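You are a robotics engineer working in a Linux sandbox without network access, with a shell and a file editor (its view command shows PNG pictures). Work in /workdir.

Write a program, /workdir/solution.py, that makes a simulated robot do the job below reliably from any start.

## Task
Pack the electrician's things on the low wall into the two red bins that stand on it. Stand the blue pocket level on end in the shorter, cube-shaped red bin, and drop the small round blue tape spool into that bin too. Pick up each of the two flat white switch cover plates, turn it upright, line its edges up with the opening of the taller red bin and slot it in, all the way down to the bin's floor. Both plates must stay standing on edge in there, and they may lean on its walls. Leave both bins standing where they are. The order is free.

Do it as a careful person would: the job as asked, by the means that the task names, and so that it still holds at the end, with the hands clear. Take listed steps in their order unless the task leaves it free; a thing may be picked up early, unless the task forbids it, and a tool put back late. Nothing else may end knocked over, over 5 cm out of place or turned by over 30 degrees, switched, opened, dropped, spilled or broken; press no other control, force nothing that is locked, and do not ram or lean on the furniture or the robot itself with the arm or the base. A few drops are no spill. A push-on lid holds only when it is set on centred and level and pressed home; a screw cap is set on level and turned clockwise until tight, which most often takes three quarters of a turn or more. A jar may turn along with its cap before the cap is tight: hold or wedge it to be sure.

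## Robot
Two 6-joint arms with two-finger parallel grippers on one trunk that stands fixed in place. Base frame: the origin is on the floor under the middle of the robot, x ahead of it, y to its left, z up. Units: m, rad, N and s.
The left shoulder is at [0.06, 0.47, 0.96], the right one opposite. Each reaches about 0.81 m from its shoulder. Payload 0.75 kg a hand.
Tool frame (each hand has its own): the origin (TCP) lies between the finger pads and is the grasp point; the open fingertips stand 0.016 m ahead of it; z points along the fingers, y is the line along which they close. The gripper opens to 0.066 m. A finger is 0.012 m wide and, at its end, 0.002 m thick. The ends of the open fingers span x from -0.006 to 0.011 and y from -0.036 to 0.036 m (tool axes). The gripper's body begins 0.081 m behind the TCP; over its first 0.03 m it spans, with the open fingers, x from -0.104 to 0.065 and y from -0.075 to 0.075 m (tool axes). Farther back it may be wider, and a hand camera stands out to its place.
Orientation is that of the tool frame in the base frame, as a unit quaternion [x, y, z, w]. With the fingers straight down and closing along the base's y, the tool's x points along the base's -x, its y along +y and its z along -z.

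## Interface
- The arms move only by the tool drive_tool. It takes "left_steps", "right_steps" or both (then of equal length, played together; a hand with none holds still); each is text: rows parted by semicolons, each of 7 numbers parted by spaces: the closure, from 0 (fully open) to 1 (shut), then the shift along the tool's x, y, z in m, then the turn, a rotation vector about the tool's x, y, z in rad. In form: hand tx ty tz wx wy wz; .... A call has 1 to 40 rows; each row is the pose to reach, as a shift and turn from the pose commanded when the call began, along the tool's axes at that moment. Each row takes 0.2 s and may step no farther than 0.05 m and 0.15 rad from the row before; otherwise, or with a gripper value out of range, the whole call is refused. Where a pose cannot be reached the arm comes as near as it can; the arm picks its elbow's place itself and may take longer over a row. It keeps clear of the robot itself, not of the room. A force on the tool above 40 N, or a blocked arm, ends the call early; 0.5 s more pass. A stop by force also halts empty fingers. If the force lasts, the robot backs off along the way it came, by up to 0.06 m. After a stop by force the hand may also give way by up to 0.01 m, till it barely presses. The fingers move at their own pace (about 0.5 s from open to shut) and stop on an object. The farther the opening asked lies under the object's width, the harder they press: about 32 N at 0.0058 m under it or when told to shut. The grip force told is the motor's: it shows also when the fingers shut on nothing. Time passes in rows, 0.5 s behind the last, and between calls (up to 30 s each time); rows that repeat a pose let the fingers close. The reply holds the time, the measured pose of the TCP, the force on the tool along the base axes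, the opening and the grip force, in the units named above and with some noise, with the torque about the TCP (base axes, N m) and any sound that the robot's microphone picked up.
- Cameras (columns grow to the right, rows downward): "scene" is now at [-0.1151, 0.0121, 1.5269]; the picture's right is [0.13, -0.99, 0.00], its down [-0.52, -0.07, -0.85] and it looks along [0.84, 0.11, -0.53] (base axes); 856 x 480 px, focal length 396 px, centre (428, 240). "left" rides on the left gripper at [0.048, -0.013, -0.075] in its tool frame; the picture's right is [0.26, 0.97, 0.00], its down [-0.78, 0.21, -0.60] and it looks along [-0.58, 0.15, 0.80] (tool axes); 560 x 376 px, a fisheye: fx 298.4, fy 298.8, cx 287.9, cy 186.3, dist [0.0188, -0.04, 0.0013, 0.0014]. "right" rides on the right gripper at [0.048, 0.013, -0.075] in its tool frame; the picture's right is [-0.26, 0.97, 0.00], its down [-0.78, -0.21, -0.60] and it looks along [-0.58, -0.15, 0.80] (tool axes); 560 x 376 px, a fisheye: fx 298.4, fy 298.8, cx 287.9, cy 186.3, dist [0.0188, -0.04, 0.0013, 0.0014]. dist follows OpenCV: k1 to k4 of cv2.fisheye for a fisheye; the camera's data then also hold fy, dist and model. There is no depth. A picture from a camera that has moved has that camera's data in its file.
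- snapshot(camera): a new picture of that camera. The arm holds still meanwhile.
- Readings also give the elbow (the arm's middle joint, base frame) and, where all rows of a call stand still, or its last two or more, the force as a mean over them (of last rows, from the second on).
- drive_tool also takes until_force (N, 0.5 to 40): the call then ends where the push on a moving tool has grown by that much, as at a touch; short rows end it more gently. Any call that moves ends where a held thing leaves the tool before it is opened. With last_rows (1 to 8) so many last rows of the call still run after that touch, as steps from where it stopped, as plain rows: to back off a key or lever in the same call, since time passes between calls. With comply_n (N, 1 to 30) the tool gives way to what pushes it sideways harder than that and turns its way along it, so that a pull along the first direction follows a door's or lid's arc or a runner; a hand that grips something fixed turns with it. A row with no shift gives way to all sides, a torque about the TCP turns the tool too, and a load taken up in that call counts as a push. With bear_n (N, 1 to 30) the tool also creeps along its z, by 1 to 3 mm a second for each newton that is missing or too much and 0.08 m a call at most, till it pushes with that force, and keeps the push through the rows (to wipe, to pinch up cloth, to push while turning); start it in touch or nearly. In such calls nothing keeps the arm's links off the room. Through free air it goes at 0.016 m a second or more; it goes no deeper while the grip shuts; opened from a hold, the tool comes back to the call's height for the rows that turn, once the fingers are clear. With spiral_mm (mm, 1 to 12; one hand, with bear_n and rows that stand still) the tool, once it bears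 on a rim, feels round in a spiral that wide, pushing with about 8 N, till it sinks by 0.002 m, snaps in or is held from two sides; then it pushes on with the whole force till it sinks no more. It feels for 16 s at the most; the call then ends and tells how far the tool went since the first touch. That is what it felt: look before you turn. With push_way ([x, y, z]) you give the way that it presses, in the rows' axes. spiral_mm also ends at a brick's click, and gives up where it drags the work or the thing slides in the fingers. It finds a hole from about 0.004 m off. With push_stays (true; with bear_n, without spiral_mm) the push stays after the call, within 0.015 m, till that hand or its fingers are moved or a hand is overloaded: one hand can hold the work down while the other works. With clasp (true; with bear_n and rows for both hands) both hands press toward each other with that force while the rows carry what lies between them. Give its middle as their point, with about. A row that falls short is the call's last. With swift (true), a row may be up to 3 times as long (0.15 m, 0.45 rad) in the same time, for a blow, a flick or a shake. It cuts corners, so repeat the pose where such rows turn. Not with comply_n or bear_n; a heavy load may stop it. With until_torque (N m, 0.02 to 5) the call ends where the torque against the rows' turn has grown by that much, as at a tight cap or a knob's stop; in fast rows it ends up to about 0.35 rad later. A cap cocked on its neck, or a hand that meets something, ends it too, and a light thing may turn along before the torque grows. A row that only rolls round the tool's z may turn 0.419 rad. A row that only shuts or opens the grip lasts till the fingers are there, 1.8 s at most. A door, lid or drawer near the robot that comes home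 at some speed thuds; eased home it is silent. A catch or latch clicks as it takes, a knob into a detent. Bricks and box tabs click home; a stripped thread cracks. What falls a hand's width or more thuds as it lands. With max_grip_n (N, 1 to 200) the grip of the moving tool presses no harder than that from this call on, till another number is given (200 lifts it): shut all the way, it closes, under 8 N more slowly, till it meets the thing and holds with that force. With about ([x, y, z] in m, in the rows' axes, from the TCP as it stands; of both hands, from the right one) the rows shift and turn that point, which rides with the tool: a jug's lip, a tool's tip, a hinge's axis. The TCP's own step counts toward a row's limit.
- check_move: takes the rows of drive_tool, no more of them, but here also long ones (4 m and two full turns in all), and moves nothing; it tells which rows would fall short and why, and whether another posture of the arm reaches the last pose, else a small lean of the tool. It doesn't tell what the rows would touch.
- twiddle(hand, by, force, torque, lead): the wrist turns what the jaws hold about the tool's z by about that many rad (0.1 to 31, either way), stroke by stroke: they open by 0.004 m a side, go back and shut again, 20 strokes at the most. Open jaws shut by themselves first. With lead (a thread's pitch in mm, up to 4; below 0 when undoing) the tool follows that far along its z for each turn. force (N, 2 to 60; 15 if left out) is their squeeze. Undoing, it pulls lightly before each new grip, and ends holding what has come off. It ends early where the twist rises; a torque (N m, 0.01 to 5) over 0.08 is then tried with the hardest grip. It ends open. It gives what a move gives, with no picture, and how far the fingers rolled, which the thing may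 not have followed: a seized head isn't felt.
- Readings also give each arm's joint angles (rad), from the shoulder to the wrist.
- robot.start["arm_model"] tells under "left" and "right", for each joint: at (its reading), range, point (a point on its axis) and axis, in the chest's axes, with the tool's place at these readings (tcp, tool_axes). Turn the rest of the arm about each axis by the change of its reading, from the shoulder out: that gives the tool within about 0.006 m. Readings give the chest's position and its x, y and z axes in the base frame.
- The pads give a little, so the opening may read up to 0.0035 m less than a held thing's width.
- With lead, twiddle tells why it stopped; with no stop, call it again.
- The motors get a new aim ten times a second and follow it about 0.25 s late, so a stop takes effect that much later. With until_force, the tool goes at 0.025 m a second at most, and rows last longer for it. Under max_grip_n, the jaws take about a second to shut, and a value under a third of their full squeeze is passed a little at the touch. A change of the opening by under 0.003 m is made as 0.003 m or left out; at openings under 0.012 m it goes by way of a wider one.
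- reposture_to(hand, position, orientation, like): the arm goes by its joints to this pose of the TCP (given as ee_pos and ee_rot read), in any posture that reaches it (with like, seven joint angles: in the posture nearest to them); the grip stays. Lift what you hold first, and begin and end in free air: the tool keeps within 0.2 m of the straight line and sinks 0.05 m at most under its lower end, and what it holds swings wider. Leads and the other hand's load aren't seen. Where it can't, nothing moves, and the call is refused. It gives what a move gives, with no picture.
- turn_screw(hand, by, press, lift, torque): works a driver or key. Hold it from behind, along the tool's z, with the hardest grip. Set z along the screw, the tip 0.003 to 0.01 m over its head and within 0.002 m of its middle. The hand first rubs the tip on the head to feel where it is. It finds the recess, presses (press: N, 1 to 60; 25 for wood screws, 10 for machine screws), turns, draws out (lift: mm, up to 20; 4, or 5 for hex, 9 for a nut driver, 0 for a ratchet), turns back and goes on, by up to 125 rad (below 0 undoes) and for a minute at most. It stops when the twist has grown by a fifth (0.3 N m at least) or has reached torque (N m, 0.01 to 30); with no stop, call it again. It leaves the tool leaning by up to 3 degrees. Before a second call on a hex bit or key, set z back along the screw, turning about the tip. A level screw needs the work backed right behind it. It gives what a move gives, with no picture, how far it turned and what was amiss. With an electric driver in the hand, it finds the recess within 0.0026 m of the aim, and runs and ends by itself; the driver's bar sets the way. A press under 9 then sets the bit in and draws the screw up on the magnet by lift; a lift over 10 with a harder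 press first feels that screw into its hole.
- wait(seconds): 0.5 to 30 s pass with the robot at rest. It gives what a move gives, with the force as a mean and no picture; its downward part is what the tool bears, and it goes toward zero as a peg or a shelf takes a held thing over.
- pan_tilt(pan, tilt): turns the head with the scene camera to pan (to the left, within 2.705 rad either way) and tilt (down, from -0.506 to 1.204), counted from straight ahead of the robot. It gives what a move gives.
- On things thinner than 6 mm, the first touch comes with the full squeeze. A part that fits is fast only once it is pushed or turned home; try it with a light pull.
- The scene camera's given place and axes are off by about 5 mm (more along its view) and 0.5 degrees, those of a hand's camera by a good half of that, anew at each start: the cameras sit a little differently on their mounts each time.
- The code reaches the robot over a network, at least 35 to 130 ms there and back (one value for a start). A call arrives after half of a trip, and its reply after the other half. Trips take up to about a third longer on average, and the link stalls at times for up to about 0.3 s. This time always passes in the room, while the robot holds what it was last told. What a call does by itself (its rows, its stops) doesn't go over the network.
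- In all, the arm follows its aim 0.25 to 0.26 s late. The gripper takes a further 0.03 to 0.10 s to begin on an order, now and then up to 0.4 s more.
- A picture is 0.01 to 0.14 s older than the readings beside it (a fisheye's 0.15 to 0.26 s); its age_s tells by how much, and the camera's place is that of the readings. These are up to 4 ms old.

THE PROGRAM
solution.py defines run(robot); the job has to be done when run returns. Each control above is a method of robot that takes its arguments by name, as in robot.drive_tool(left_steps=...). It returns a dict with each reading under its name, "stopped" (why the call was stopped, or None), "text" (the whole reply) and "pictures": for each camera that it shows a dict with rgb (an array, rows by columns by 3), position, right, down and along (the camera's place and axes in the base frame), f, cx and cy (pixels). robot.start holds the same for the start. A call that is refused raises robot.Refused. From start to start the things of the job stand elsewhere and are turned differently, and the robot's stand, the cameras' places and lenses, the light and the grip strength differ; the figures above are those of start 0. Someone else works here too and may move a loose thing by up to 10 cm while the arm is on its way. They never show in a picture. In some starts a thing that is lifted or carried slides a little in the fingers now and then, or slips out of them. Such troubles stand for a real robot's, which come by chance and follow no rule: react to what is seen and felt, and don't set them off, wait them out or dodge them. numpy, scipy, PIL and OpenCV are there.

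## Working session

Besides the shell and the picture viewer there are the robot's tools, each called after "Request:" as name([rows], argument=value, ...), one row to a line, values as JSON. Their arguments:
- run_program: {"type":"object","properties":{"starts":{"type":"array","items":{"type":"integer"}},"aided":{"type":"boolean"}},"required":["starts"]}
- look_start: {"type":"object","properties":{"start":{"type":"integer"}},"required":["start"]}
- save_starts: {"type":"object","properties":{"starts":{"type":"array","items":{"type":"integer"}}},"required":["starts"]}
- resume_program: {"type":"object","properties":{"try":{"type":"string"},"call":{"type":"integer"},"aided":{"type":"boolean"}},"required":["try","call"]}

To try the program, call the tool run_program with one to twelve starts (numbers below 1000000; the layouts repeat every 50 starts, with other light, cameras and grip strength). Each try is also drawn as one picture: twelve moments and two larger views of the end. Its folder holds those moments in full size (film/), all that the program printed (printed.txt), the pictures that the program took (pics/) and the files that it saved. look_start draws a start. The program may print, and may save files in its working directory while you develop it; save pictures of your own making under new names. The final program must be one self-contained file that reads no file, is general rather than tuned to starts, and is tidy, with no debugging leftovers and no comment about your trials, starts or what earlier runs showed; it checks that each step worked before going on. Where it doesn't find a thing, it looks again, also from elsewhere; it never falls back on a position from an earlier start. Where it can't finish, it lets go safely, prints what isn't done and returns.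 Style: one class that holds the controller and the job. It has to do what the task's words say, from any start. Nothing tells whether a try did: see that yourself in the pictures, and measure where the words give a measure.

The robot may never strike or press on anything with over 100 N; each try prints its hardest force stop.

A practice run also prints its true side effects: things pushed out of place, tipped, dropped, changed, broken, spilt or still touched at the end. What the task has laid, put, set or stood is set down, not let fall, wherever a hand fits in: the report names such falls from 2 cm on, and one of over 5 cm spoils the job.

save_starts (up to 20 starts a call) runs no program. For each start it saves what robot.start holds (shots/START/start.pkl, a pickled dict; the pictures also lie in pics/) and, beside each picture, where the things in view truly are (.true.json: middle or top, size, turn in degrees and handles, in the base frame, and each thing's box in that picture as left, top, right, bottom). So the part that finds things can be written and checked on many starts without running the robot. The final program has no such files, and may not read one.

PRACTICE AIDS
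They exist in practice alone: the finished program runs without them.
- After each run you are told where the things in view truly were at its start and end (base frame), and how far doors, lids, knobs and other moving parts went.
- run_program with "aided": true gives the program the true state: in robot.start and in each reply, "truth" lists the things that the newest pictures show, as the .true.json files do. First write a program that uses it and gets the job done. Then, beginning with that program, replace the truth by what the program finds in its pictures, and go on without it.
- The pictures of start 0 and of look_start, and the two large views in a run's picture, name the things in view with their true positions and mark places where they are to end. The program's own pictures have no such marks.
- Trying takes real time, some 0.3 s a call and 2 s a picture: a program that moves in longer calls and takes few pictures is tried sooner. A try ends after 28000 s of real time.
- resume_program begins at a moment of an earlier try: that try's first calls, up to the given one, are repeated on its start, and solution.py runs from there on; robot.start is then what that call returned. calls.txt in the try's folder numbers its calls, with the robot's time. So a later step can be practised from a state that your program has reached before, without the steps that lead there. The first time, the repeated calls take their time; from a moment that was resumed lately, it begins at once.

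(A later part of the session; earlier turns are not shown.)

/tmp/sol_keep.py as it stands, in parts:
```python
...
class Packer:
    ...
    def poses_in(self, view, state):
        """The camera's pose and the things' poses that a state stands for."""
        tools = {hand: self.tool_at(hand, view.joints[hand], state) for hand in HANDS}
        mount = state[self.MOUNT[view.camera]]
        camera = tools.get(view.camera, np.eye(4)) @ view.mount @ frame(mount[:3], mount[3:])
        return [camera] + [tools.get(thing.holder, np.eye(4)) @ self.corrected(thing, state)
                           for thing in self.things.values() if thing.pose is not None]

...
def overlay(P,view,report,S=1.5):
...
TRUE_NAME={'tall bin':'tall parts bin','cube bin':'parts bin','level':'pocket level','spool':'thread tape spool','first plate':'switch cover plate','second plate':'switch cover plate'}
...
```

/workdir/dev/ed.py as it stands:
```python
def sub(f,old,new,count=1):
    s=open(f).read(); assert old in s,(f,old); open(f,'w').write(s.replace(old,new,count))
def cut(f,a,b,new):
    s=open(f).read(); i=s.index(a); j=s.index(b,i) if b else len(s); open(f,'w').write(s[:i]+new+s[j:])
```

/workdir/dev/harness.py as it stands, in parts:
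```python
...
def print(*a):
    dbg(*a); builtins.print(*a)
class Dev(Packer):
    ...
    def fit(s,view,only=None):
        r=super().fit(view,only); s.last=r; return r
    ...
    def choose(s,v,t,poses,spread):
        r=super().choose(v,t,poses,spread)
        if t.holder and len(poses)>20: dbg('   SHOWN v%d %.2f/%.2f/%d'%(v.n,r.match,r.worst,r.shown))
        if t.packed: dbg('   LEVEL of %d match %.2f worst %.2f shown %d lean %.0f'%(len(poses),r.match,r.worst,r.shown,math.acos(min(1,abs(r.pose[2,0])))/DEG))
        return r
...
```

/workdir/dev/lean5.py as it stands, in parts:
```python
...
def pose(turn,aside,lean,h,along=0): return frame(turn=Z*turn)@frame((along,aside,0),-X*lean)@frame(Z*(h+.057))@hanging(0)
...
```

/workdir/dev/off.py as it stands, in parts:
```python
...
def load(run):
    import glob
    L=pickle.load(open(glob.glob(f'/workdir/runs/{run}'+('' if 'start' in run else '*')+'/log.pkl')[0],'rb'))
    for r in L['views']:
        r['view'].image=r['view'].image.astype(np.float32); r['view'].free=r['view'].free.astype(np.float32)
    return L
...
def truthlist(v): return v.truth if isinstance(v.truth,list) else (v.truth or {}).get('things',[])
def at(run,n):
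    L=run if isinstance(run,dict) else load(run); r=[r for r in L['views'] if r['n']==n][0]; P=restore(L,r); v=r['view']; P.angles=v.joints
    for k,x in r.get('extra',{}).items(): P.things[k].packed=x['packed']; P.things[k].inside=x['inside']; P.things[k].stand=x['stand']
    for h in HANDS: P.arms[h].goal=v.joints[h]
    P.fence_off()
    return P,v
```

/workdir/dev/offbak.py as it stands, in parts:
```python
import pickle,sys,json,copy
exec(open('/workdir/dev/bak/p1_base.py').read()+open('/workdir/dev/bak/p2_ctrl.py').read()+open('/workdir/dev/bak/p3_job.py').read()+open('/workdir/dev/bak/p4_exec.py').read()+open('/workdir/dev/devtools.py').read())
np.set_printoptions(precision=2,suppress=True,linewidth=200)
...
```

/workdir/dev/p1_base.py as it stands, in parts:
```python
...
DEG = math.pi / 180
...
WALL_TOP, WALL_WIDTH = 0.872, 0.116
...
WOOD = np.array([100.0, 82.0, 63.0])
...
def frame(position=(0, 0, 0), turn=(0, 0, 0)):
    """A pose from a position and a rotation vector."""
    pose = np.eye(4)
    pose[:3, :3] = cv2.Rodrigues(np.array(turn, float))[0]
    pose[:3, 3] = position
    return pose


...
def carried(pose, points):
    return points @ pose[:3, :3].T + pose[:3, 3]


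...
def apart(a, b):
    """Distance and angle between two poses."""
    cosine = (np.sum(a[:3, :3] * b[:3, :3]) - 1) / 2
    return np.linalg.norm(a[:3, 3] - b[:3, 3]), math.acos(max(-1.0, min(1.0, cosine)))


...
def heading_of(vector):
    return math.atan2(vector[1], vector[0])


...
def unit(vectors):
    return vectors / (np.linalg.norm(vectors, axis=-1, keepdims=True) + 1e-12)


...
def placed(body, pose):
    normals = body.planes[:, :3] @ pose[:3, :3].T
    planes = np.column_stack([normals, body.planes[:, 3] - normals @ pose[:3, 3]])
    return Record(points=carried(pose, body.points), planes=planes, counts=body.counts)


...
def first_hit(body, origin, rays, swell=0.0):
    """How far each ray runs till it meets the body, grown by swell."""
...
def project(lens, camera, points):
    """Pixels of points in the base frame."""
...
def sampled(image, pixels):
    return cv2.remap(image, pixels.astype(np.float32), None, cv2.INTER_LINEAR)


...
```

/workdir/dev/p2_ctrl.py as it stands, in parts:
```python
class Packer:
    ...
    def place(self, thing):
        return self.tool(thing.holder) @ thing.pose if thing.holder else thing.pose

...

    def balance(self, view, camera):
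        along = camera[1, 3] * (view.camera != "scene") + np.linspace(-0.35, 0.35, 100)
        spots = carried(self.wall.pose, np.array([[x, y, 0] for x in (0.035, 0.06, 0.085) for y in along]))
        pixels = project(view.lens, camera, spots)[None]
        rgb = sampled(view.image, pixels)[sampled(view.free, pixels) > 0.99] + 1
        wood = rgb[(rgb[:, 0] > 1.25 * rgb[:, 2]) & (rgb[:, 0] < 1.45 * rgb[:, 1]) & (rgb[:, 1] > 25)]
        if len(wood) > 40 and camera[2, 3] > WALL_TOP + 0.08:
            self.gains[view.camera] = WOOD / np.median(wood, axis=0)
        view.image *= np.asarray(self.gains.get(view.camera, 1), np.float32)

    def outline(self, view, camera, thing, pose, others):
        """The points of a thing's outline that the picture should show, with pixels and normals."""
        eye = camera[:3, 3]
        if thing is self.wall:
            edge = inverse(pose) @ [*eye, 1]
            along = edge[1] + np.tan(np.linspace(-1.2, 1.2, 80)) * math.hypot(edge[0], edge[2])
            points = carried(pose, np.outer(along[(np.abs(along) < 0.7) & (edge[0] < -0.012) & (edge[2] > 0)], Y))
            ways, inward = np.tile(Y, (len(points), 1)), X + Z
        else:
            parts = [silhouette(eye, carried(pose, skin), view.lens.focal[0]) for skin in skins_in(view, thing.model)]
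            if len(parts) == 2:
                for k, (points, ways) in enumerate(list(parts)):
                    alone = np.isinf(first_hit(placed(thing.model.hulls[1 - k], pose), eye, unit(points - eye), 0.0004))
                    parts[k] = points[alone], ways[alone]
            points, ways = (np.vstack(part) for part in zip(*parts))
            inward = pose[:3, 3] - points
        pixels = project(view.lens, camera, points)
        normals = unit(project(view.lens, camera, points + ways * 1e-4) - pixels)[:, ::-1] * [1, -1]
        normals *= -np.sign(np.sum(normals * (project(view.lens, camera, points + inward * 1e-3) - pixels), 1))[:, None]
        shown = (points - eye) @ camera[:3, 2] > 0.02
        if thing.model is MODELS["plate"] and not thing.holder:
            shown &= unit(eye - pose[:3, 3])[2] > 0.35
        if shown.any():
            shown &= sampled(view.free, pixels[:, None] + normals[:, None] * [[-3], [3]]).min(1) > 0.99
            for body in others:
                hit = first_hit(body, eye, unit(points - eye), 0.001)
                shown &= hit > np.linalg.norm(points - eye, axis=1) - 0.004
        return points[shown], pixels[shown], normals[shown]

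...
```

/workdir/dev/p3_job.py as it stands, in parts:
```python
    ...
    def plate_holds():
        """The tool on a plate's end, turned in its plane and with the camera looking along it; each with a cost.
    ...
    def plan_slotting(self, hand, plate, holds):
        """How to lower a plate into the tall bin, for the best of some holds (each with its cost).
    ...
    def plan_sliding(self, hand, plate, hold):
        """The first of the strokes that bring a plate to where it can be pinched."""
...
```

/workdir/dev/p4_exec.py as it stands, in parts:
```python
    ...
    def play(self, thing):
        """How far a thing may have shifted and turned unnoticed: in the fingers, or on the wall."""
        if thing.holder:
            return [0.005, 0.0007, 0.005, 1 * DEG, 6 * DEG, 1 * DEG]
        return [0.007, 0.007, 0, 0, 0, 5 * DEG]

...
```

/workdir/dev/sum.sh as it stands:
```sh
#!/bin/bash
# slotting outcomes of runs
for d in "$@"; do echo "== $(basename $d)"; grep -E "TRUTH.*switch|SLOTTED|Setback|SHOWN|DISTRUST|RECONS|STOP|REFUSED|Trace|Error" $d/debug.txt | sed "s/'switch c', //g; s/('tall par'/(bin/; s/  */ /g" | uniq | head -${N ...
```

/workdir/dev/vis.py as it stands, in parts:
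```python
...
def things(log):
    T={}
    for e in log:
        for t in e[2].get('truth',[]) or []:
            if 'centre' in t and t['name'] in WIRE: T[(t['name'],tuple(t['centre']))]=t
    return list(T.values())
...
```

```bash
cd /workdir/dev; cat > e4.py <<'EOF'
from ed import *
cut('p2_ctrl.py','    def balance(self','    def outline(','''    def balance(self, view, camera):
        """Sets a picture's colours by the wall's top where it is bare: the warmest there that isn't red."""
        eye = camera[:3, 3]
        along = eye[1] * (view.camera != "scene") + np.linspace(-0.35, 0.35, 100)
        spots = carried(self.wall.pose, np.array([[x, y, 0] for x in (0.035, 0.06, 0.085) for y in along]))
        pixels = project(view.lens, camera, spots)[None]
        rgb, bare = sampled(view.image, pixels)[0] + 1, sampled(view.free, pixels)[0] > 0.99
        for thing in self.things.values():
            if thing.model and thing.pose is not None:
                bare &= np.isinf(first_hit(placed(thing.model.body, self.place(thing)), eye, unit(spots - eye), 0.006))
        rgb = rgb[bare & (rgb[:, 0] < 1.7 * rgb[:, 1]) & (rgb[:, 1] > 25)]
        if len(rgb) > 40 and eye[2] > WALL_TOP + 0.08:
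            warmth = rgb[:, 0] / rgb[:, 2]
            self.gains[view.camera] = WOOD / np.median(rgb[warmth > 0.85 * np.percentile(warmth, 85)], axis=0)
        view.image *= np.asarray(self.gains.get(view.camera, 1), np.float32)

''')
EOF
python3 e4.py; W=170 N=16 ./sum.sh ../runs/033_start{109,116,115,27,128,120,125,126} | grep -v TRUTH
```

```text
== 033_start109
 RECONSIDER v15 spool 0.00/0.00/105 False moved 0 mm 0°
Setback: the spool isn't where it was
 SLOTTED first plate planned [184. -3.] est [-0. 0. -6.] lean 0 true [-5. 2. -6.]
 RECONSIDER v53 second plate 0.69/0.52/18 False moved 0 mm 0°
 SHOWN v55 0.94/0.92/29
 SLOTTED second plate planned [180. -16.] est [ 0. 9. -6.] lean 0 true [-3. 1. -6.] [-2. 14. -6.]
== 033_start116
 SHOWN v34 0.98/0.98/30
 RECONSIDER v38 tall bin 0.43/0.15/68 True moved 3 mm 0°
 SLOTTED second plate planned [-4. 3.] est [ 0. 5. -6.] lean 0 true [-4. 6. -6.]
 RECONSIDER v40 first plate 0.67/0.08/127 True moved 5 mm 0°
 RECONSIDER v45 first plate 0.41/0.24/105 True moved 0 mm 0°
 SHOWN v63 0.98/0.97/27
 SLOTTED first plate planned [ -4. -10.] est [ -0. -10. -6.] lean 0 true [-4. 6. -6.] [ 2. -9. -6.]
== 033_start115
 RECONSIDER v6 level 0.83/0.42/143 False moved 0 mm 0°
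Setback: the level isn't where it was
 DISTRUST left
 RECONSIDER v10 level 0.82/0.30/143 False moved 0 mm 0°
Setback: the level isn't where it was
 DISTRUST left
 STOP 122 stopped in row 3 (left hand): the held thing left the tool; the commanded pose is now the measured one
 RECONSIDER v34 second plate 0.69/0.28/115 False moved 0 mm 0°
Setback: the second plate isn't where it was
 DISTRUST right
 RECONSIDER v38 second plate 0.14/0.01/124 False moved 0 mm 0°
Setback: the second plate isn't where it was
 DISTRUST right
 RECONSIDER v53 second plate 0.70/0.45/25 True moved 12 mm 1°
 RECONSIDER v57 tall bin 0.60/0.17/39 True moved 8 mm 0°
== 033_start27
 STOP 32 stopped in row 6 (left hand): the held thing left the tool; the commanded pose is now the measured one
Setback: the left arm was stopped: stopped in row 6 (left hand): the held thing left the tool; the commanded pose is now the measured one
Setback: the second plate doesn't get to the wall's edge
 RECONSIDER v71 second plate 0.00/0.00/15 False moved 0 mm 0°
Setback: the second plate has turned in the fingers
 SHOWN v75 0.98/0.98/24
 SLOTTED second plate planned [4. 3.] est [-0. 3. -6.] lean 0 true [ 5. 3. -6.]
 SLOTTED first plate planned [ 4. -10.] est [ -0. 9. -10.] lean 20 true [ 3. 20. -8.] [ 1. 10. -9.]
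== 033_start128
 RECONSIDER v32 first plate 0.66/0.52/23 False moved 0 mm 0°
 RECONSIDER v38 tall bin 0.38/0.11/139 True moved 4 mm 0°
 SLOTTED first plate planned [277. 3.] est [ 8. 1. -6.] lean 0 true [ 6. 1. -6.]
 SLOTTED second plate planned [274. -4.] est [-23. -0. -9.] lean 17 true [ 6. 0. -6.] [-23. -0. -8.]
== 033_start120
 RECONSIDER v6 level 0.01/0.01/139 False moved 0 mm 0°
Setback: the level isn't where it was
 RECONSIDER v10 level 0.85/0.44/138 True moved 7 mm 0°
Setback: the level has shifted
 RECONSIDER v17 level 0.77/0.47/78 True moved 3 mm 1°
 RECONSIDER v18 level 0.48/0.23/21 True moved 12 mm 1°
 RECONSIDER v19 level 0.81/0.43/72 True moved 16 mm 2°
 RECONSIDER v26 spool 0.10/0.02/106 True moved 8 mm 0°
 SHOWN v62 0.95/0.94/27
 RECONSIDER v68 tall bin 0.31/0.04/59 True moved 3 mm 0°
 SLOTTED second plate planned [270. -3.] est [-0. 0. -6.] lean 0 true [-2. -1. -6.]
 RECONSIDER v70 first plate 0.69/0.07/124 True moved 5 mm 0°
 SHOWN v101 0.95/0.95/26
 RECONSIDER v103 first plate 0.46/0.29/14 True moved 14 mm 1°
 RECONSIDER v107 tall bin 0.10/0.01/33 True moved 7 mm 2°
== 033_start125
 RECONSIDER v11 level 0.85/0.57/74 False moved 0 mm 0°
 RECONSIDER v13 level 0.87/0.58/75 False moved 0 mm 0°
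 RECONSIDER v14 level 0.84/0.46/53 True moved 4 mm 0°
 SLOTTED second plate planned [ 4. -3.] est [ 0. -3. -6.] lean 0 true [-0. -4. -6.]
 SHOWN v74 0.93/0.91/20
 SHOWN v75 1.00/0.99/20
 SHOWN v76 0.94/0.92/18
 SLOTTED first plate planned [ 7. 12.] est [-1. 12. -6.] lean 0 true [-0. -4. -6.] [ 1. 12. -6.]
== 033_start126
 RECONSIDER v6 level 0.76/0.44/145 False moved 0 mm 0°
Setback: the level isn't where it was
 DISTRUST left
 SLOTTED first plate planned [270. 3.] est [ 3. -0. -6.] lean 0 true [ 3. 1. -6.]
 SHOWN v85 0.97/0.97/27
 SLOTTED second plate planned [266. -12.] est [-14. 0. -7.] lean 0 true [ 3. 1. -6.] [-13. -0. -6.]
```

```bash
cd /workdir/dev; cat > vv.py <<'EOF'
exec(open('/workdir/dev/off.py').read())
import glob,os
def raw(run,n):
    F=[f for f in sorted(glob.glob(f'/workdir/runs/{run}/pics/*.png')) if not os.path.basename(f).startswith('000')]
    return cv2.imread(F[n-1])[...,::-1].astype(np.float32)
def rebalanced(L,run,n):
    """P,v with the present balance applied, gains carried over from earlier pictures of that camera"""
    g={}; cam=[r for r in L['views'] if r['n']==n][0]['view'].camera
    for r in [r for r in L['views'] if r['n']<=n and r['view'].camera==cam and r['things']['wall'][0] is not None][-6:]:
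        P,v=at(L,r['n']); P.gains=g; v.image=raw(run,r['n']); P.balance(v,P.poses_in(v,P.state)[0])
    return P,v
if __name__=='__main__':
  ims=[]
  for a in sys.argv[1:]:
    run,ns=a.split(':'); L=load(run)
    for n in map(int,ns.split(',')):
        P,v=rebalanced(L,run,n); r=P.fit(v)
        print(run,n,'sur %.0f'%r.surprise,' '.join('%s %.2f/%.2f/%d'%(k[:4],q.match,q.worst,q.shown) for k,q in r.report.items() if q.shown>3))
        ims.append(cv2.resize(overlay(P,v,r.report,1.3),(560,376)))
  while len(ims)%3: ims.append(ims[0]*0)
  cv2.imwrite('/tmp/a.png',np.vstack([np.hstack(ims[i:i+3]) for i in range(0,len(ims),3)]))
EOF
python3 vv.py 033_start115:6,10,34,38 033_start126:6 033_start27:71
```

```text
033_start115 6 sur 5 tall 0.96/0.96/50 leve 0.86/0.42/143 spoo 0.87/0.87/48
033_start115 10 sur 3 tall 0.97/0.97/46 leve 0.84/0.30/143 spoo 0.86/0.84/49
033_start115 34 sur 4 tall 0.95/0.95/55 seco 0.69/0.29/115
033_start115 38 sur 19 tall 0.77/0.67/79 seco 0.14/0.01/124
033_start126 6 sur 14 wall 0.99/0.99/14 cube 0.96/0.96/67 leve 0.75/0.44/145
033_start27 71 sur 2 cube 0.74/0.66/58 leve 0.56/0.51/33 seco 0.00/0.00/15
```

View /tmp/a.png

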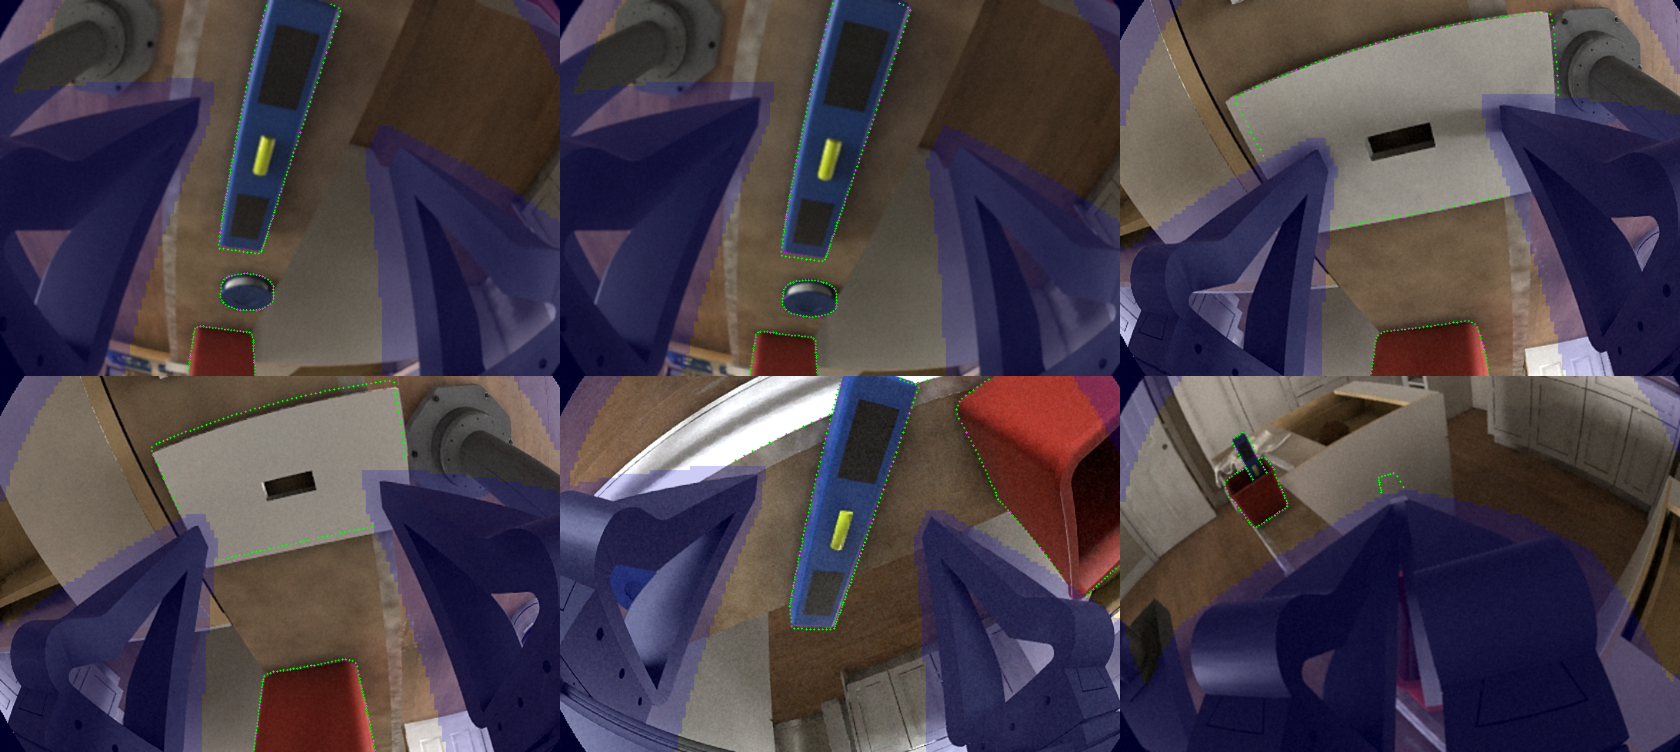

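```bash
cd /workdir/runs; awk '/SPOOL blue/{f=1} f' 033_start115/debug.txt | head -34 | cut -c1-200; echo; awk '/SPOOL blue/{f=1} f' 033_start27/debug.txt | grep -v "gap 0" | head -75 | sed "s/wall [0-9.\/]*; //; s/array//" | cut -c1-150
```

```text
   SPOOL blue 0.098
   c158 gap 0.066 -> 0.0659
 v30 c161 right sur 6 wall 0.99/52; tall 0.95/71 (-11,-6,0,-0°); firs 0.94/90 (-11,-7,-0,0°); seco 0.32/94 (-12,-6,-0,-0°);
 v31 c164 right sur 5 tall 0.66/79 (-7,-4,0,1°); firs 0.90/76 (-10,-7,-0,0°); seco 0.95/98 (-11,-5,-0,-0°);
  PLAN second plate 0.1s ('cl 0.0118', array([ 0.31,  0.59,  1.13, -0.04,  1.42, -1.21]), '', '')
 v32 c168 right sur 8 tall 0.90/79 (-7,-4,0,0°); seco 0.57/124 (-10,-5,-0,-0°);
 v33 c171 right sur 5 tall 0.95/57 (-7,-4,0,0°); seco 0.62/115 (-10,-4,-0,-0°);
   RECONSIDER v34 second plate 0.69/0.28/115 False moved 0 mm 0°
Setback: the second plate isn't where it was
 v35 c181 scene sur 5 wall 0.99/42; tall 0.83/59; cube 0.87/45 (-10,-6,0,0°); leve 0.93/21 (-10,-5,-1,-60°); firs 0.97/34 (-10,-6,-0,0°); seco 0.63/34 (-11,-6,-0,-0°);
   DISTRUST right
   c182 gap 0.066 -> 0.0659
 v36 c185 right sur 1 wall 0.99/22; tall 0.87/81 (-8,-5,0,1°); firs 0.98/100 (-10,-6,-0,0°); seco 0.85/115 (-9,-5,-0,-0°);
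 v37 c188 right sur 6 tall 0.85/114 (-8,-4,0,0°); firs 0.95/80 (-9,-5,-0,-0°); seco 0.98/59 (-9,-4,-0,-1°);
  PLAN second plate 0.1s ('cl 0.0118', array([ 0.3 ,  0.62,  1.08, -0.05,  1.45, -1.2 ]), '', '')
   RECONSIDER v38 second plate 0.14/0.01/124 False moved 0 mm 0°
Setback: the second plate isn't where it was
 v39 c199 scene sur 4 wall 0.97/41; tall 0.87/58; cube 0.87/45 (-9,-7,0,1°); leve 0.87/22 (-8,-7,-1,-59°); firs 0.97/34 (-9,-8,-0,-0°); seco 0.62/34 (-9,-7,-0,-1°);
   DISTRUST right
   c200 gap 0.066 -> 0.0659
 v40 c203 right sur 1 wall 0.99/52; tall 0.97/65 (-7,-6,0,0°); firs 0.98/90 (-9,-8,-0,0°); seco 0.80/98 (-8,-7,-0,-0°);
 v41 c206 right sur 7 tall 0.87/83 (-6,-6,0,-0°); firs 0.93/75 (-9,-8,-0,-0°); seco 0.91/95 (-8,-7,-0,-0°);
  PLAN second plate 0.1s ('cl 0.0118', array([ 0.31,  0.63,  1.06, -0.04,  1.46, -1.19]), '', '')
 v42 c210 right sur 12 tall 0.97/79 (-6,-5,0,0°); seco 0.63/123 (-8,-5,-0,-1°);
 v43 c213 right sur 4 tall 0.96/59 (-6,-4,0,0°); seco 0.72/116 (-8,-5,-0,-1°);
 v44 c216 right sur 4 tall 0.97/55 (-6,-4,0,0°); seco 0.66/114 (-9,-4,-0,-1°);
 v45 c220 right sur 5 tall 0.85/80 (-6,-4,0,-0°); firs 0.99/6 (-9,-6,-0,-0°); seco 0.98/125 (-8,-4,-0,-0°);
  PLAN second plate 0.0s ('cl 0.0097', array([-0.07,  0.47,  2.41, -0.92, -1.38,  1.78]), '', '')
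   c221 gap 0.036 -> 0.0359
 v46 c227 right sur 11 wall 0.09/11; tall 0.98/65 (-6,-5,0,0°);
 v47 c229 scene sur 5 wall 0.97/32; tall 0.86/59 (-7,-7,0,0°); cube 0.89/45 (-9,-8,1,1°); leve 0.92/21 (-8,-7,-1,-59°); firs 0.98/17 (-8,-8,-0,0°); seco 0.69/25 (-8,-7,-0,-0°);
 v48 c232 scene sur 1 wall 0.98/32; tall 0.88/59 (-7,-8,0,0°); cube 0.89/45 (-9,-8,1,1°); leve 0.93/21 (-8,-7,-1,-59°); firs 0.86/22 (-8,-9,-0,0°); seco 0.88/24 (-8,-8,-0,-0°);
 v49 c235 scene sur 1 wall 0.98/32; tall 0.88/59 (-7,-8,0,0°); cube 0.92/45 (-9,-7,1,1°); leve 0.94/21 (-8,-7,-1,-59°); firs 0.81/19 (-8,-9,-0,0°); seco 0.96/19 (-8,-8,-0,0°);
   c236 gap 0.000 -> 0.0046

   SPOOL blue 0.111
 v30 c136 right sur 5 tall 0.78/94 (6,7,0,0°); firs 0.95/75 (4,4,-0,-0°); seco 0.93/115 (4,6,-0,0°);
 v31 c139 right sur 2 tall 0.95/70 (4,6,0,0°); firs 0.96/72 (4,3,-0,-0°); seco 0.96/127 (4,6,-0,0°);
  PLAN second plate 1.2s ('cl 0.0094', ([ 0.46,  0.77,  0.79, -0.  ,  1.58,  0.46]), '', '')
 v32 c142 right sur 16 tall 0.91/8 (4,5,0,0°); firs 0.73/85 (4,3,-0,-0°); seco 0.93/115 (4,6,-0,-0°);
 v33 c145 right sur 3 firs 0.85/73 (3,2,-0,-0°); seco 0.90/116 (4,6,-0,-0°);
 v34 c148 right sur 2 firs 0.92/61 (4,2,-0,-0°); seco 0.81/114 (4,6,-0,-0°);
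 v35 c152 right sur 4 firs 0.84/100 (4,2,-0,0°); seco 0.91/124 (4,5,-0,-1°);
  PLAN second plate 0.5s ('cl 0.0104', ([0.47, 0.75, 0.85, 0.02, 1.49, 0.23]), '', '')
 v36 c155 right sur 1 tall 0.92/5 (4,5,0,0°); firs 0.87/109 (4,2,-0,0°); seco 0.94/112 (4,5,-0,-1°);
 v37 c158 right sur 4 firs 0.90/74 (3,1,-0,0°); seco 0.81/115 (3,5,-0,-1°);
 v38 c161 right sur 1 firs 0.95/61 (3,1,-0,0°); seco 0.74/115 (3,5,-0,-0°);
 v39 c165 right sur 3 firs 0.94/66 (3,1,-0,0°); seco 0.91/123 (3,3,-0,0°);
  PLAN second plate 0.6s ('cl 0.0094', ([0.49, 0.77, 0.8 , 0.01, 1.5 , 0.14]), '', '')
 v40 c168 right sur 3 firs 0.87/103 (3,1,-0,0°); seco 0.89/110 (2,4,-0,0°);
 v41 c171 right sur 5 firs 0.89/80 (2,1,-0,0°); seco 0.84/116 (2,4,-0,0°);
 v42 c174 right sur 2 firs 0.95/71 (2,0,-0,0°); seco 0.81/113 (2,4,-0,0°);
 v43 c178 right sur 3 firs 0.91/64 (2,1,-0,0°); seco 0.93/122 (2,3,-0,0°);
  PLAN second plate 0.3s ('cl 0.0104', ([0.49, 0.78, 0.78, 0.01, 1.51, 0.07]), '', '')
 v44 c181 right sur 1 firs 0.90/92 (2,1,-0,0°); seco 0.92/116 (2,4,-0,0°);
 v45 c184 right sur 3 firs 0.90/81 (2,0,-0,0°); seco 0.89/116 (1,4,-0,0°);
 v46 c187 right sur 3 firs 0.93/76 (2,-0,-0,0°); seco 0.85/114 (1,4,-0,0°);
 v47 c191 right sur 9 tall 0.94/37 (4,3,0,0°); firs 0.89/48 (2,0,-0,-0°); seco 0.95/120 (3,3,-0,-1°);
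  PLAN second plate 0.3s ('cl 0.0094', ([ 0.51,  0.78,  0.78,  0.01,  1.51, -0.1 ]), '', '')
 v48 c194 right sur 2 firs 0.88/63 (2,0,-0,-0°); seco 0.96/114 (2,3,-0,-1°);
 v49 c197 right sur 3 firs 0.93/65 (2,-0,-0,-0°); seco 0.94/117 (2,3,-0,-1°);
 v50 c200 right sur 3 firs 0.87/64 (2,-1,-0,-0°); seco 0.88/113 (2,3,-0,-1°);
 v51 c204 right sur 8 tall 0.90/56 (3,2,0,0°); firs 0.81/26 (2,0,-0,-0°); seco 0.98/121 (3,2,-0,0°);
  PLAN second plate 0.4s ('cl 0.0094', ([0.52, 0.74, 0.85, 0.01, 1.54, 2.59]), '', '')
 v52 c208 right sur 6 firs 0.64/14 (1,0,-0,-0°); seco 0.98/124 (3,2,-0,0°);
 v53 c211 right sur 3 firs 0.87/13 (1,0,-0,-0°); seco 0.97/116 (3,2,-0,0°);
 v54 c214 right sur 4 firs 0.89/14 (1,0,-0,-0°); seco 0.96/114 (2,2,-0,0°);
 v55 c218 right sur 1 firs 0.91/43 (1,0,-0,-0°); seco 0.96/128 (2,2,-0,-0°);
  PLAN second plate 1.1s ('cl 0.0094', ([0.53, 0.75, 0.83, 0.01, 1.54, 2.55]), '', '')
 v56 c221 right sur 0 firs 0.92/21 (1,0,-0,-0°); seco 0.99/124 (2,2,-0,-0°);
 v57 c224 right sur 1 firs 0.90/21 (1,0,-0,-0°); seco 0.98/116 (2,2,-0,-0°);
 v58 c227 right sur 3 firs 0.98/22 (1,0,-0,-0°); seco 0.97/114 (2,1,-0,-0°);
 v59 c231 right sur 1 firs 0.93/42 (1,0,-0,-0°); seco 0.98/127 (2,1,-0,-0°);
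  PLAN second plate 0.3s ('cl 0.0099', ([0.53, 0.75, 0.84, 0.01, 1.54, 2.52]), '', '')
 v60 c234 right sur 0 firs 0.98/25 (1,0,-0,-0°); seco 0.99/126 (2,1,-0,-0°);
 v61 c237 right sur 1 firs 0.95/28 (1,0,-0,-0°); seco 0.98/117 (2,1,-0,-0°);
 v62 c240 right sur 2 firs 0.93/28 (1,0,-0,-0°); seco 0.96/114 (2,1,-0,-0°);
 v63 c244 right sur 2 firs 0.93/63 (1,1,-0,-0°); seco 0.98/125 (2,1,-0,-1°);
Setback: the second plate doesn't get to the wall's edge
 v64 c251 scene sur 8 tall 0.92/62; cube 0.79/45 (2,7,0,0°); leve 0.90/27 (7,10,-1,-16°); firs 0.96/37 (1,2,-0,-0°); seco 0.55/37 (2,3,-0,-1°);
  PLAN second plate 0.0s ('cl 0.0136', ([ 0.62,  0.45,  2.4 ,  0.02, -1.28,  1.56]), '', '')
 v65 c258 right sur 12 tall 0.95/48 (3,4,0,-0°);
 v66 c260 scene sur 1 tall 0.92/62 (3,5,0,-0°); cube 0.79/45 (2,7,0,0°); leve 0.52/28 (3,10,-1,18°); firs 0.95/27 (1,2,-0,-0°); seco 0.72/25 (2,3,-0,-
 v67 c263 scene sur 1 tall 0.92/62 (4,5,0,-0°); cube 0.79/45 (2,7,0,0°); leve 0.55/28 (3,10,-1,18°); firs 0.73/37 (2,2,-0,-0°); seco 0.89/24 (2,4,-0,-
 v68 c266 scene sur 0 tall 0.92/62 (4,5,0,-1°); cube 0.79/45 (1,7,0,0°); leve 0.58/28 (3,10,-1,18°); firs 0.80/37 (2,2,-0,-0°); seco 0.99/17 (2,4,-0,-
 v69 c270 scene sur 1 tall 0.93/62 (3,5,0,-1°); cube 0.79/45 (1,7,0,0°); leve 0.56/28 (4,10,-1,18°); firs 0.97/22 (2,2,-0,-0°); seco 0.96/20 (2,4,-1,-
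   ROUTE [(534, -184, 913), (543, -187, 929), (553, -199, 945), (562, -212, 961), (571, -212, 977)]
 v70 c276 right sur 12 tall 0.94/93 (3,5,0,-0°); seco 0.99/15 (3,3,0,-1°);
  PLAN tall bin 0.1s ('cl 0.0047', ([0.68, 0.34, 1.35, 0.98, 0.2 , 2.04]), (array([0.   , 0.003]), 0.011, 32), 'hold 45')
   ROUTE [(572, -215, 975), (568, -198, 1056), (564, -109, 1084), (560, -20, 1098), (556, -20, 1087)]
   RECONSIDER v71 second plate 0.00/0.00/15 False moved 0 mm 0°
Setback: the second plate has turned in the fingers
 v73 c289 scene sur 5 tall 0.93/58 (3,5,0,-0°); cube 0.79/45 (1,6,0,-0°); leve 0.59/27 (4,10,-1,18°); firs 0.96/37 (1,2,-0,-0°); seco 0.16/19 (-0,3,8,
   ROUTE [(554, -24, 1106), (558, -71, 1125), (562, -118, 1114), (567, -165, 1078), (571, -212, 976)]
   ROUTE [(571, -212, 976), (571, -212, 979), (571, -212, 985), (571, -212, 996), (571, -212, 1012)]
   SHOWN v75 0.98/0.98/24
 v75 c301 scene sur 1 tall 0.95/62 (3,5,0,-0°); cube 0.79/45 (1,6,0,-0°); leve 0.50/28 (2,10,-1,18°); firs 0.95/34 (1,2,-0,-0°); seco 0.98/24 (2,5,0,1
  PLAN tall bin 0.6s ('cl 0.0060', ([0.67, 0.53, 0.88, 0.39, 0.63, 2.62]), (array([0.07 , 0.003]), 0.006, 16), 'hold 49')
   ROUTE [(570, -211, 1000), (569, -161, 1068), (568, -111, 1090), (568, -61, 1099), (567, -11, 1085)]
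 v76 c307 right sur 1 cube 0.62/61 (1,6,0,-0°); leve 0.64/36 (2,10,-1,18°);
 v77 c309 scene sur 1 tall 0.95/54 (3,5,0,-0°); cube 0.79/45 (1,6,0,-0°); leve 0.51/28 (2,10,-1,18°); firs 0.95/36 (1,3,-0,-0°); seco 0.97/25 (2,5,1,1
 v78 c313 right sur 1 cube 0.59/62 (1,7,0,-0°); leve 0.71/35 (2,10,-1,18°);
 v79 c317 right sur 7 tall 0.94/11 (2,4,0,-0°); cube 0.78/51 (1,7,0,0°);
 v80 c329 right sur 5 tall 0.95/142 (2,3,0,0°); cube 0.78/56 (1,7,0,-0°); leve 0.72/34 (2,10,-1,18°);
   TRUTH v80 [('switch c', (0.58, -0.001, 0.933), -34.0), ('tall par', (0.579, -0.007, 0.939), -128.0)]
   SLOTTED second plate planned [4. 3.] est [-0.  3. -6.] lean 0 true [ 5.  3. -6.]
  PLAN first plate 4.8s ('cl 0.0099', ([ 0.27,  0.61,  1.08, -0.  ,  1.44,  0.27]), '', '')
 v81 c333 right sur 2 firs 0.97/125 (1,2,-0,0°);
 v82 c336 right sur 1 firs 0.95/115 (1,2,-0,0°);
 v83 c339 right sur 1 firs 0.94/113 (1,2,-0,0°);
```

```bash
cd /workdir/dev; cat > t53.py <<'EOF'
exec(open('vv.py').read().split("if __name__")[0])
import re
for d in sorted(sum([glob.glob(f'/workdir/runs/{a}*') for a in sys.argv[1:]],[])):
    run=os.path.basename(d); txt=open(d+'/debug.txt').read()
    ms=re.findall(r'RECONSIDER v(\d+) ([a-z ]+) \d.*False',txt)
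    if not ms or run in('033_start123','033_start124'): continue
    L=load(run)
    for n,name in ms:
        P,v=rebalanced(L,run,int(n)); t=P.things[name]
        if t.holder: continue
        seen=P.fit(v).report[name]; pose=t.pose
        b=P.choose(v,t,[pose]+[frame(0.015*w)@pose for w in (X,-X,Y,-Y)],P.play(t))
        tr=[k for k in truthlist(v) if k['name']==TRUE_NAME[name] and 'centre' in k]
        off=min([np.linalg.norm(k['centre'][:2]-pose[:2,3]) for k in tr],default=-1)
        print(run,n,v.camera,name,'%.2f/%.2f/%d -> %.2f/%.2f/%d moved %.1f'%(seen.match,seen.worst,seen.shown,b.match,b.worst,b.shown,apart(pose,b.pose)[0]*1e3),'true off %.0f'%(off*1e3))
EOF
python3 t53.py 025 026 027 028 033; cat > t54.py <<'EOF'
exec(open('off.py').read())
L=load(sys.argv[1]); name=sys.argv[2]; last=None
for r in L['views']:
    if r['n']<int(sys.argv[3]) or r['n']>int(sys.argv[4]): continue
    p=r['things'][name][0]
    if last is None or apart(p,last)[0]>.003 or apart(p,last)[1]>.04:
        P,v=at(L,r['n']); last=p
        s=P.plan_slotting('right',P.things[name],P.plate_holds()); d=P.plan_sliding('right',P.things[name],s.hold)
        print(r['n'],(p[:2,3]*1e3).round(),round(heading_of(p[:3,0])/DEG),'hold',round(heading_of(s.hold[:3,2])/DEG),d and ((d.finish[:2,3]*1e3).round(),round(heading_of(d.finish[:3,0])/DEG),d.gap,round(math.degrees(math.acos(-d.hold[2,2]*.99999)))))
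EOF
python3 t54.py 033_start27 "second plate" 32 65
```

```text
026_start53 6 left level 0.01/0.01/128 -> 0.65/0.33/141 moved 14.9 true off 25
026_start68 7 left level 0.00/0.00/160 -> 0.66/0.10/153 moved 17.4 true off 47
026_start77 6 left level 0.00/0.00/152 -> 0.03/0.01/129 moved 15.0 true off 69
027_start101 23 left spool 0.00/0.00/106 -> 0.00/0.00/106 moved 0.0 true off 86
027_start105 6 left level 0.59/0.47/160 -> 0.63/0.22/139 moved 13.2 true off 64
027_start110 6 left level 0.00/0.00/136 -> 0.70/0.19/93 moved 30.3 true off 42
027_start110 9 left level 0.74/0.31/150 -> 0.87/0.86/145 moved 2.9 true off 4
028_start113 6 left level 0.01/0.00/149 -> 0.66/0.26/138 moved 21.3 true off 54
028_start121 6 left level 0.00/0.00/138 -> 0.78/0.21/131 moved 17.9 true off 23
033_start109 15 left spool 0.00/0.00/105 -> 0.00/0.00/105 moved 0.0 true off 77
033_start115 6 left level 0.86/0.42/143 -> 0.94/0.93/139 moved 6.7 true off 5
033_start115 10 left level 0.84/0.30/143 -> 0.93/0.92/138 moved 5.2 true off 6
033_start115 34 right second plate 0.69/0.29/115 -> 0.80/0.58/114 moved 1.9 true off 12
033_start115 38 right second plate 0.14/0.01/124 -> 0.81/0.58/123 moved 6.9 true off 10
033_start120 6 left level 0.01/0.01/139 -> 0.62/0.20/123 moved 29.8 true off 68
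033_start126 6 left level 0.75/0.44/145 -> 0.88/0.87/144 moved 4.9 true off 8
32 [ 554. -224.] 90 hold 60 (array([ 544., -209.]), 125, 0.066, 0)
36 [ 557. -207.] 103 hold 45 (array([ 549., -207.]), 142, 0.066, 0)
40 [ 559. -201.] 109 hold 45 (array([ 550., -201.]), 145, 0.066, 0)
44 [ 558. -197.] 114 hold 45 (array([ 549., -193.]), 147, 0.066, 0)
48 [ 556. -192.] 124 hold 45 (array([ 548., -192.]), 152, 0.066, 0)
52 [ 537. -190.] 151 hold 45 (array([ 541., -190.]), 180, 0.066, 0)
56 [ 537. -188.] 154 hold 45 (array([ 540., -188.]), 180, 0.066, 0)
64 [ 534. -187.] 170 hold 45 (array([ 540., -187.]), 180, 0.066, 0)
```

```bash
cd /workdir; ls; ls dev; wc -l dev/p*.py; cat dev/build.sh; ls runs | tail -20
```

```text
__pycache__
dev
pics
runs
shots
solution.py
start0
bak
build.sh
devtools.py
e1.py
e2.py
e3.py
e4.py
ed.py
harness.py
lean2.py
lean3.py
lean4.py
lean5.py
lean6.py
lean7.py
lean8.py
lean9.py
lean_sim.py
lib.py
off.py
offbak.py
p1_base.py
p2_ctrl.py
p3_job.py
p4_exec.py
p4_old.py
p5_run.py
rel.py
sheet.py
show.sh
sum.sh
t1.py
t10.py
t11.py
t12.py
t13.py
t13b.py
t14.py
t15.py
t16.py
t17.py
t18.py
t19.py
t2.py
t20.py
t21.py
t22.py
t23.py
t24.py
t25.py
t26.py
t27.py
t28.py
t29.py
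t3.py
t30.py
t31.py
t32.py
t33.py
t34.py
t35.py
t36.py
t37.py
t38.py
t39.py
t4.py
t40.py
t41.py
t42.py
t42b.py
t43.py
t44.py
t45.py
t46.py
t47.py
t48.py
t49.py
t5.py
t50.py
t51.py
t52.py
t53.py
t54.py
t6.py
t7.py
t8.py
t9.py
track.py
vis.py
vv.py
x1.py
x2.py
x3.py
x4.py
   420 dev/p1_base.py
   632 dev/p2_ctrl.py
   354 dev/p3_job.py
   560 dev/p4_exec.py
   339 dev/p4_old.py
     4 dev/p5_run.py
  2309 total
#!/bin/bash
cd /workdir/dev
if [ "$1" = final ]; then cat p1_base.py p2_ctrl.py p3_job.py p4_exec.py p5_run.py > ../solution.py
else cat p1_base.py p2_ctrl.py p3_job.py p4_exec.py devtools.py harness.py $1 > ../solution.py; fi
python3 -m py_compile ../solution.py && wc -l ../solution.py
028_start116
028_start119
028_start121
028_start22
028_start23
028_start27
029_start115
030_start115
031_start115
032_start27
033_start109
033_start115
033_start116
033_start120
033_start123
033_start124
033_start125
033_start126
033_start128
033_start27
```

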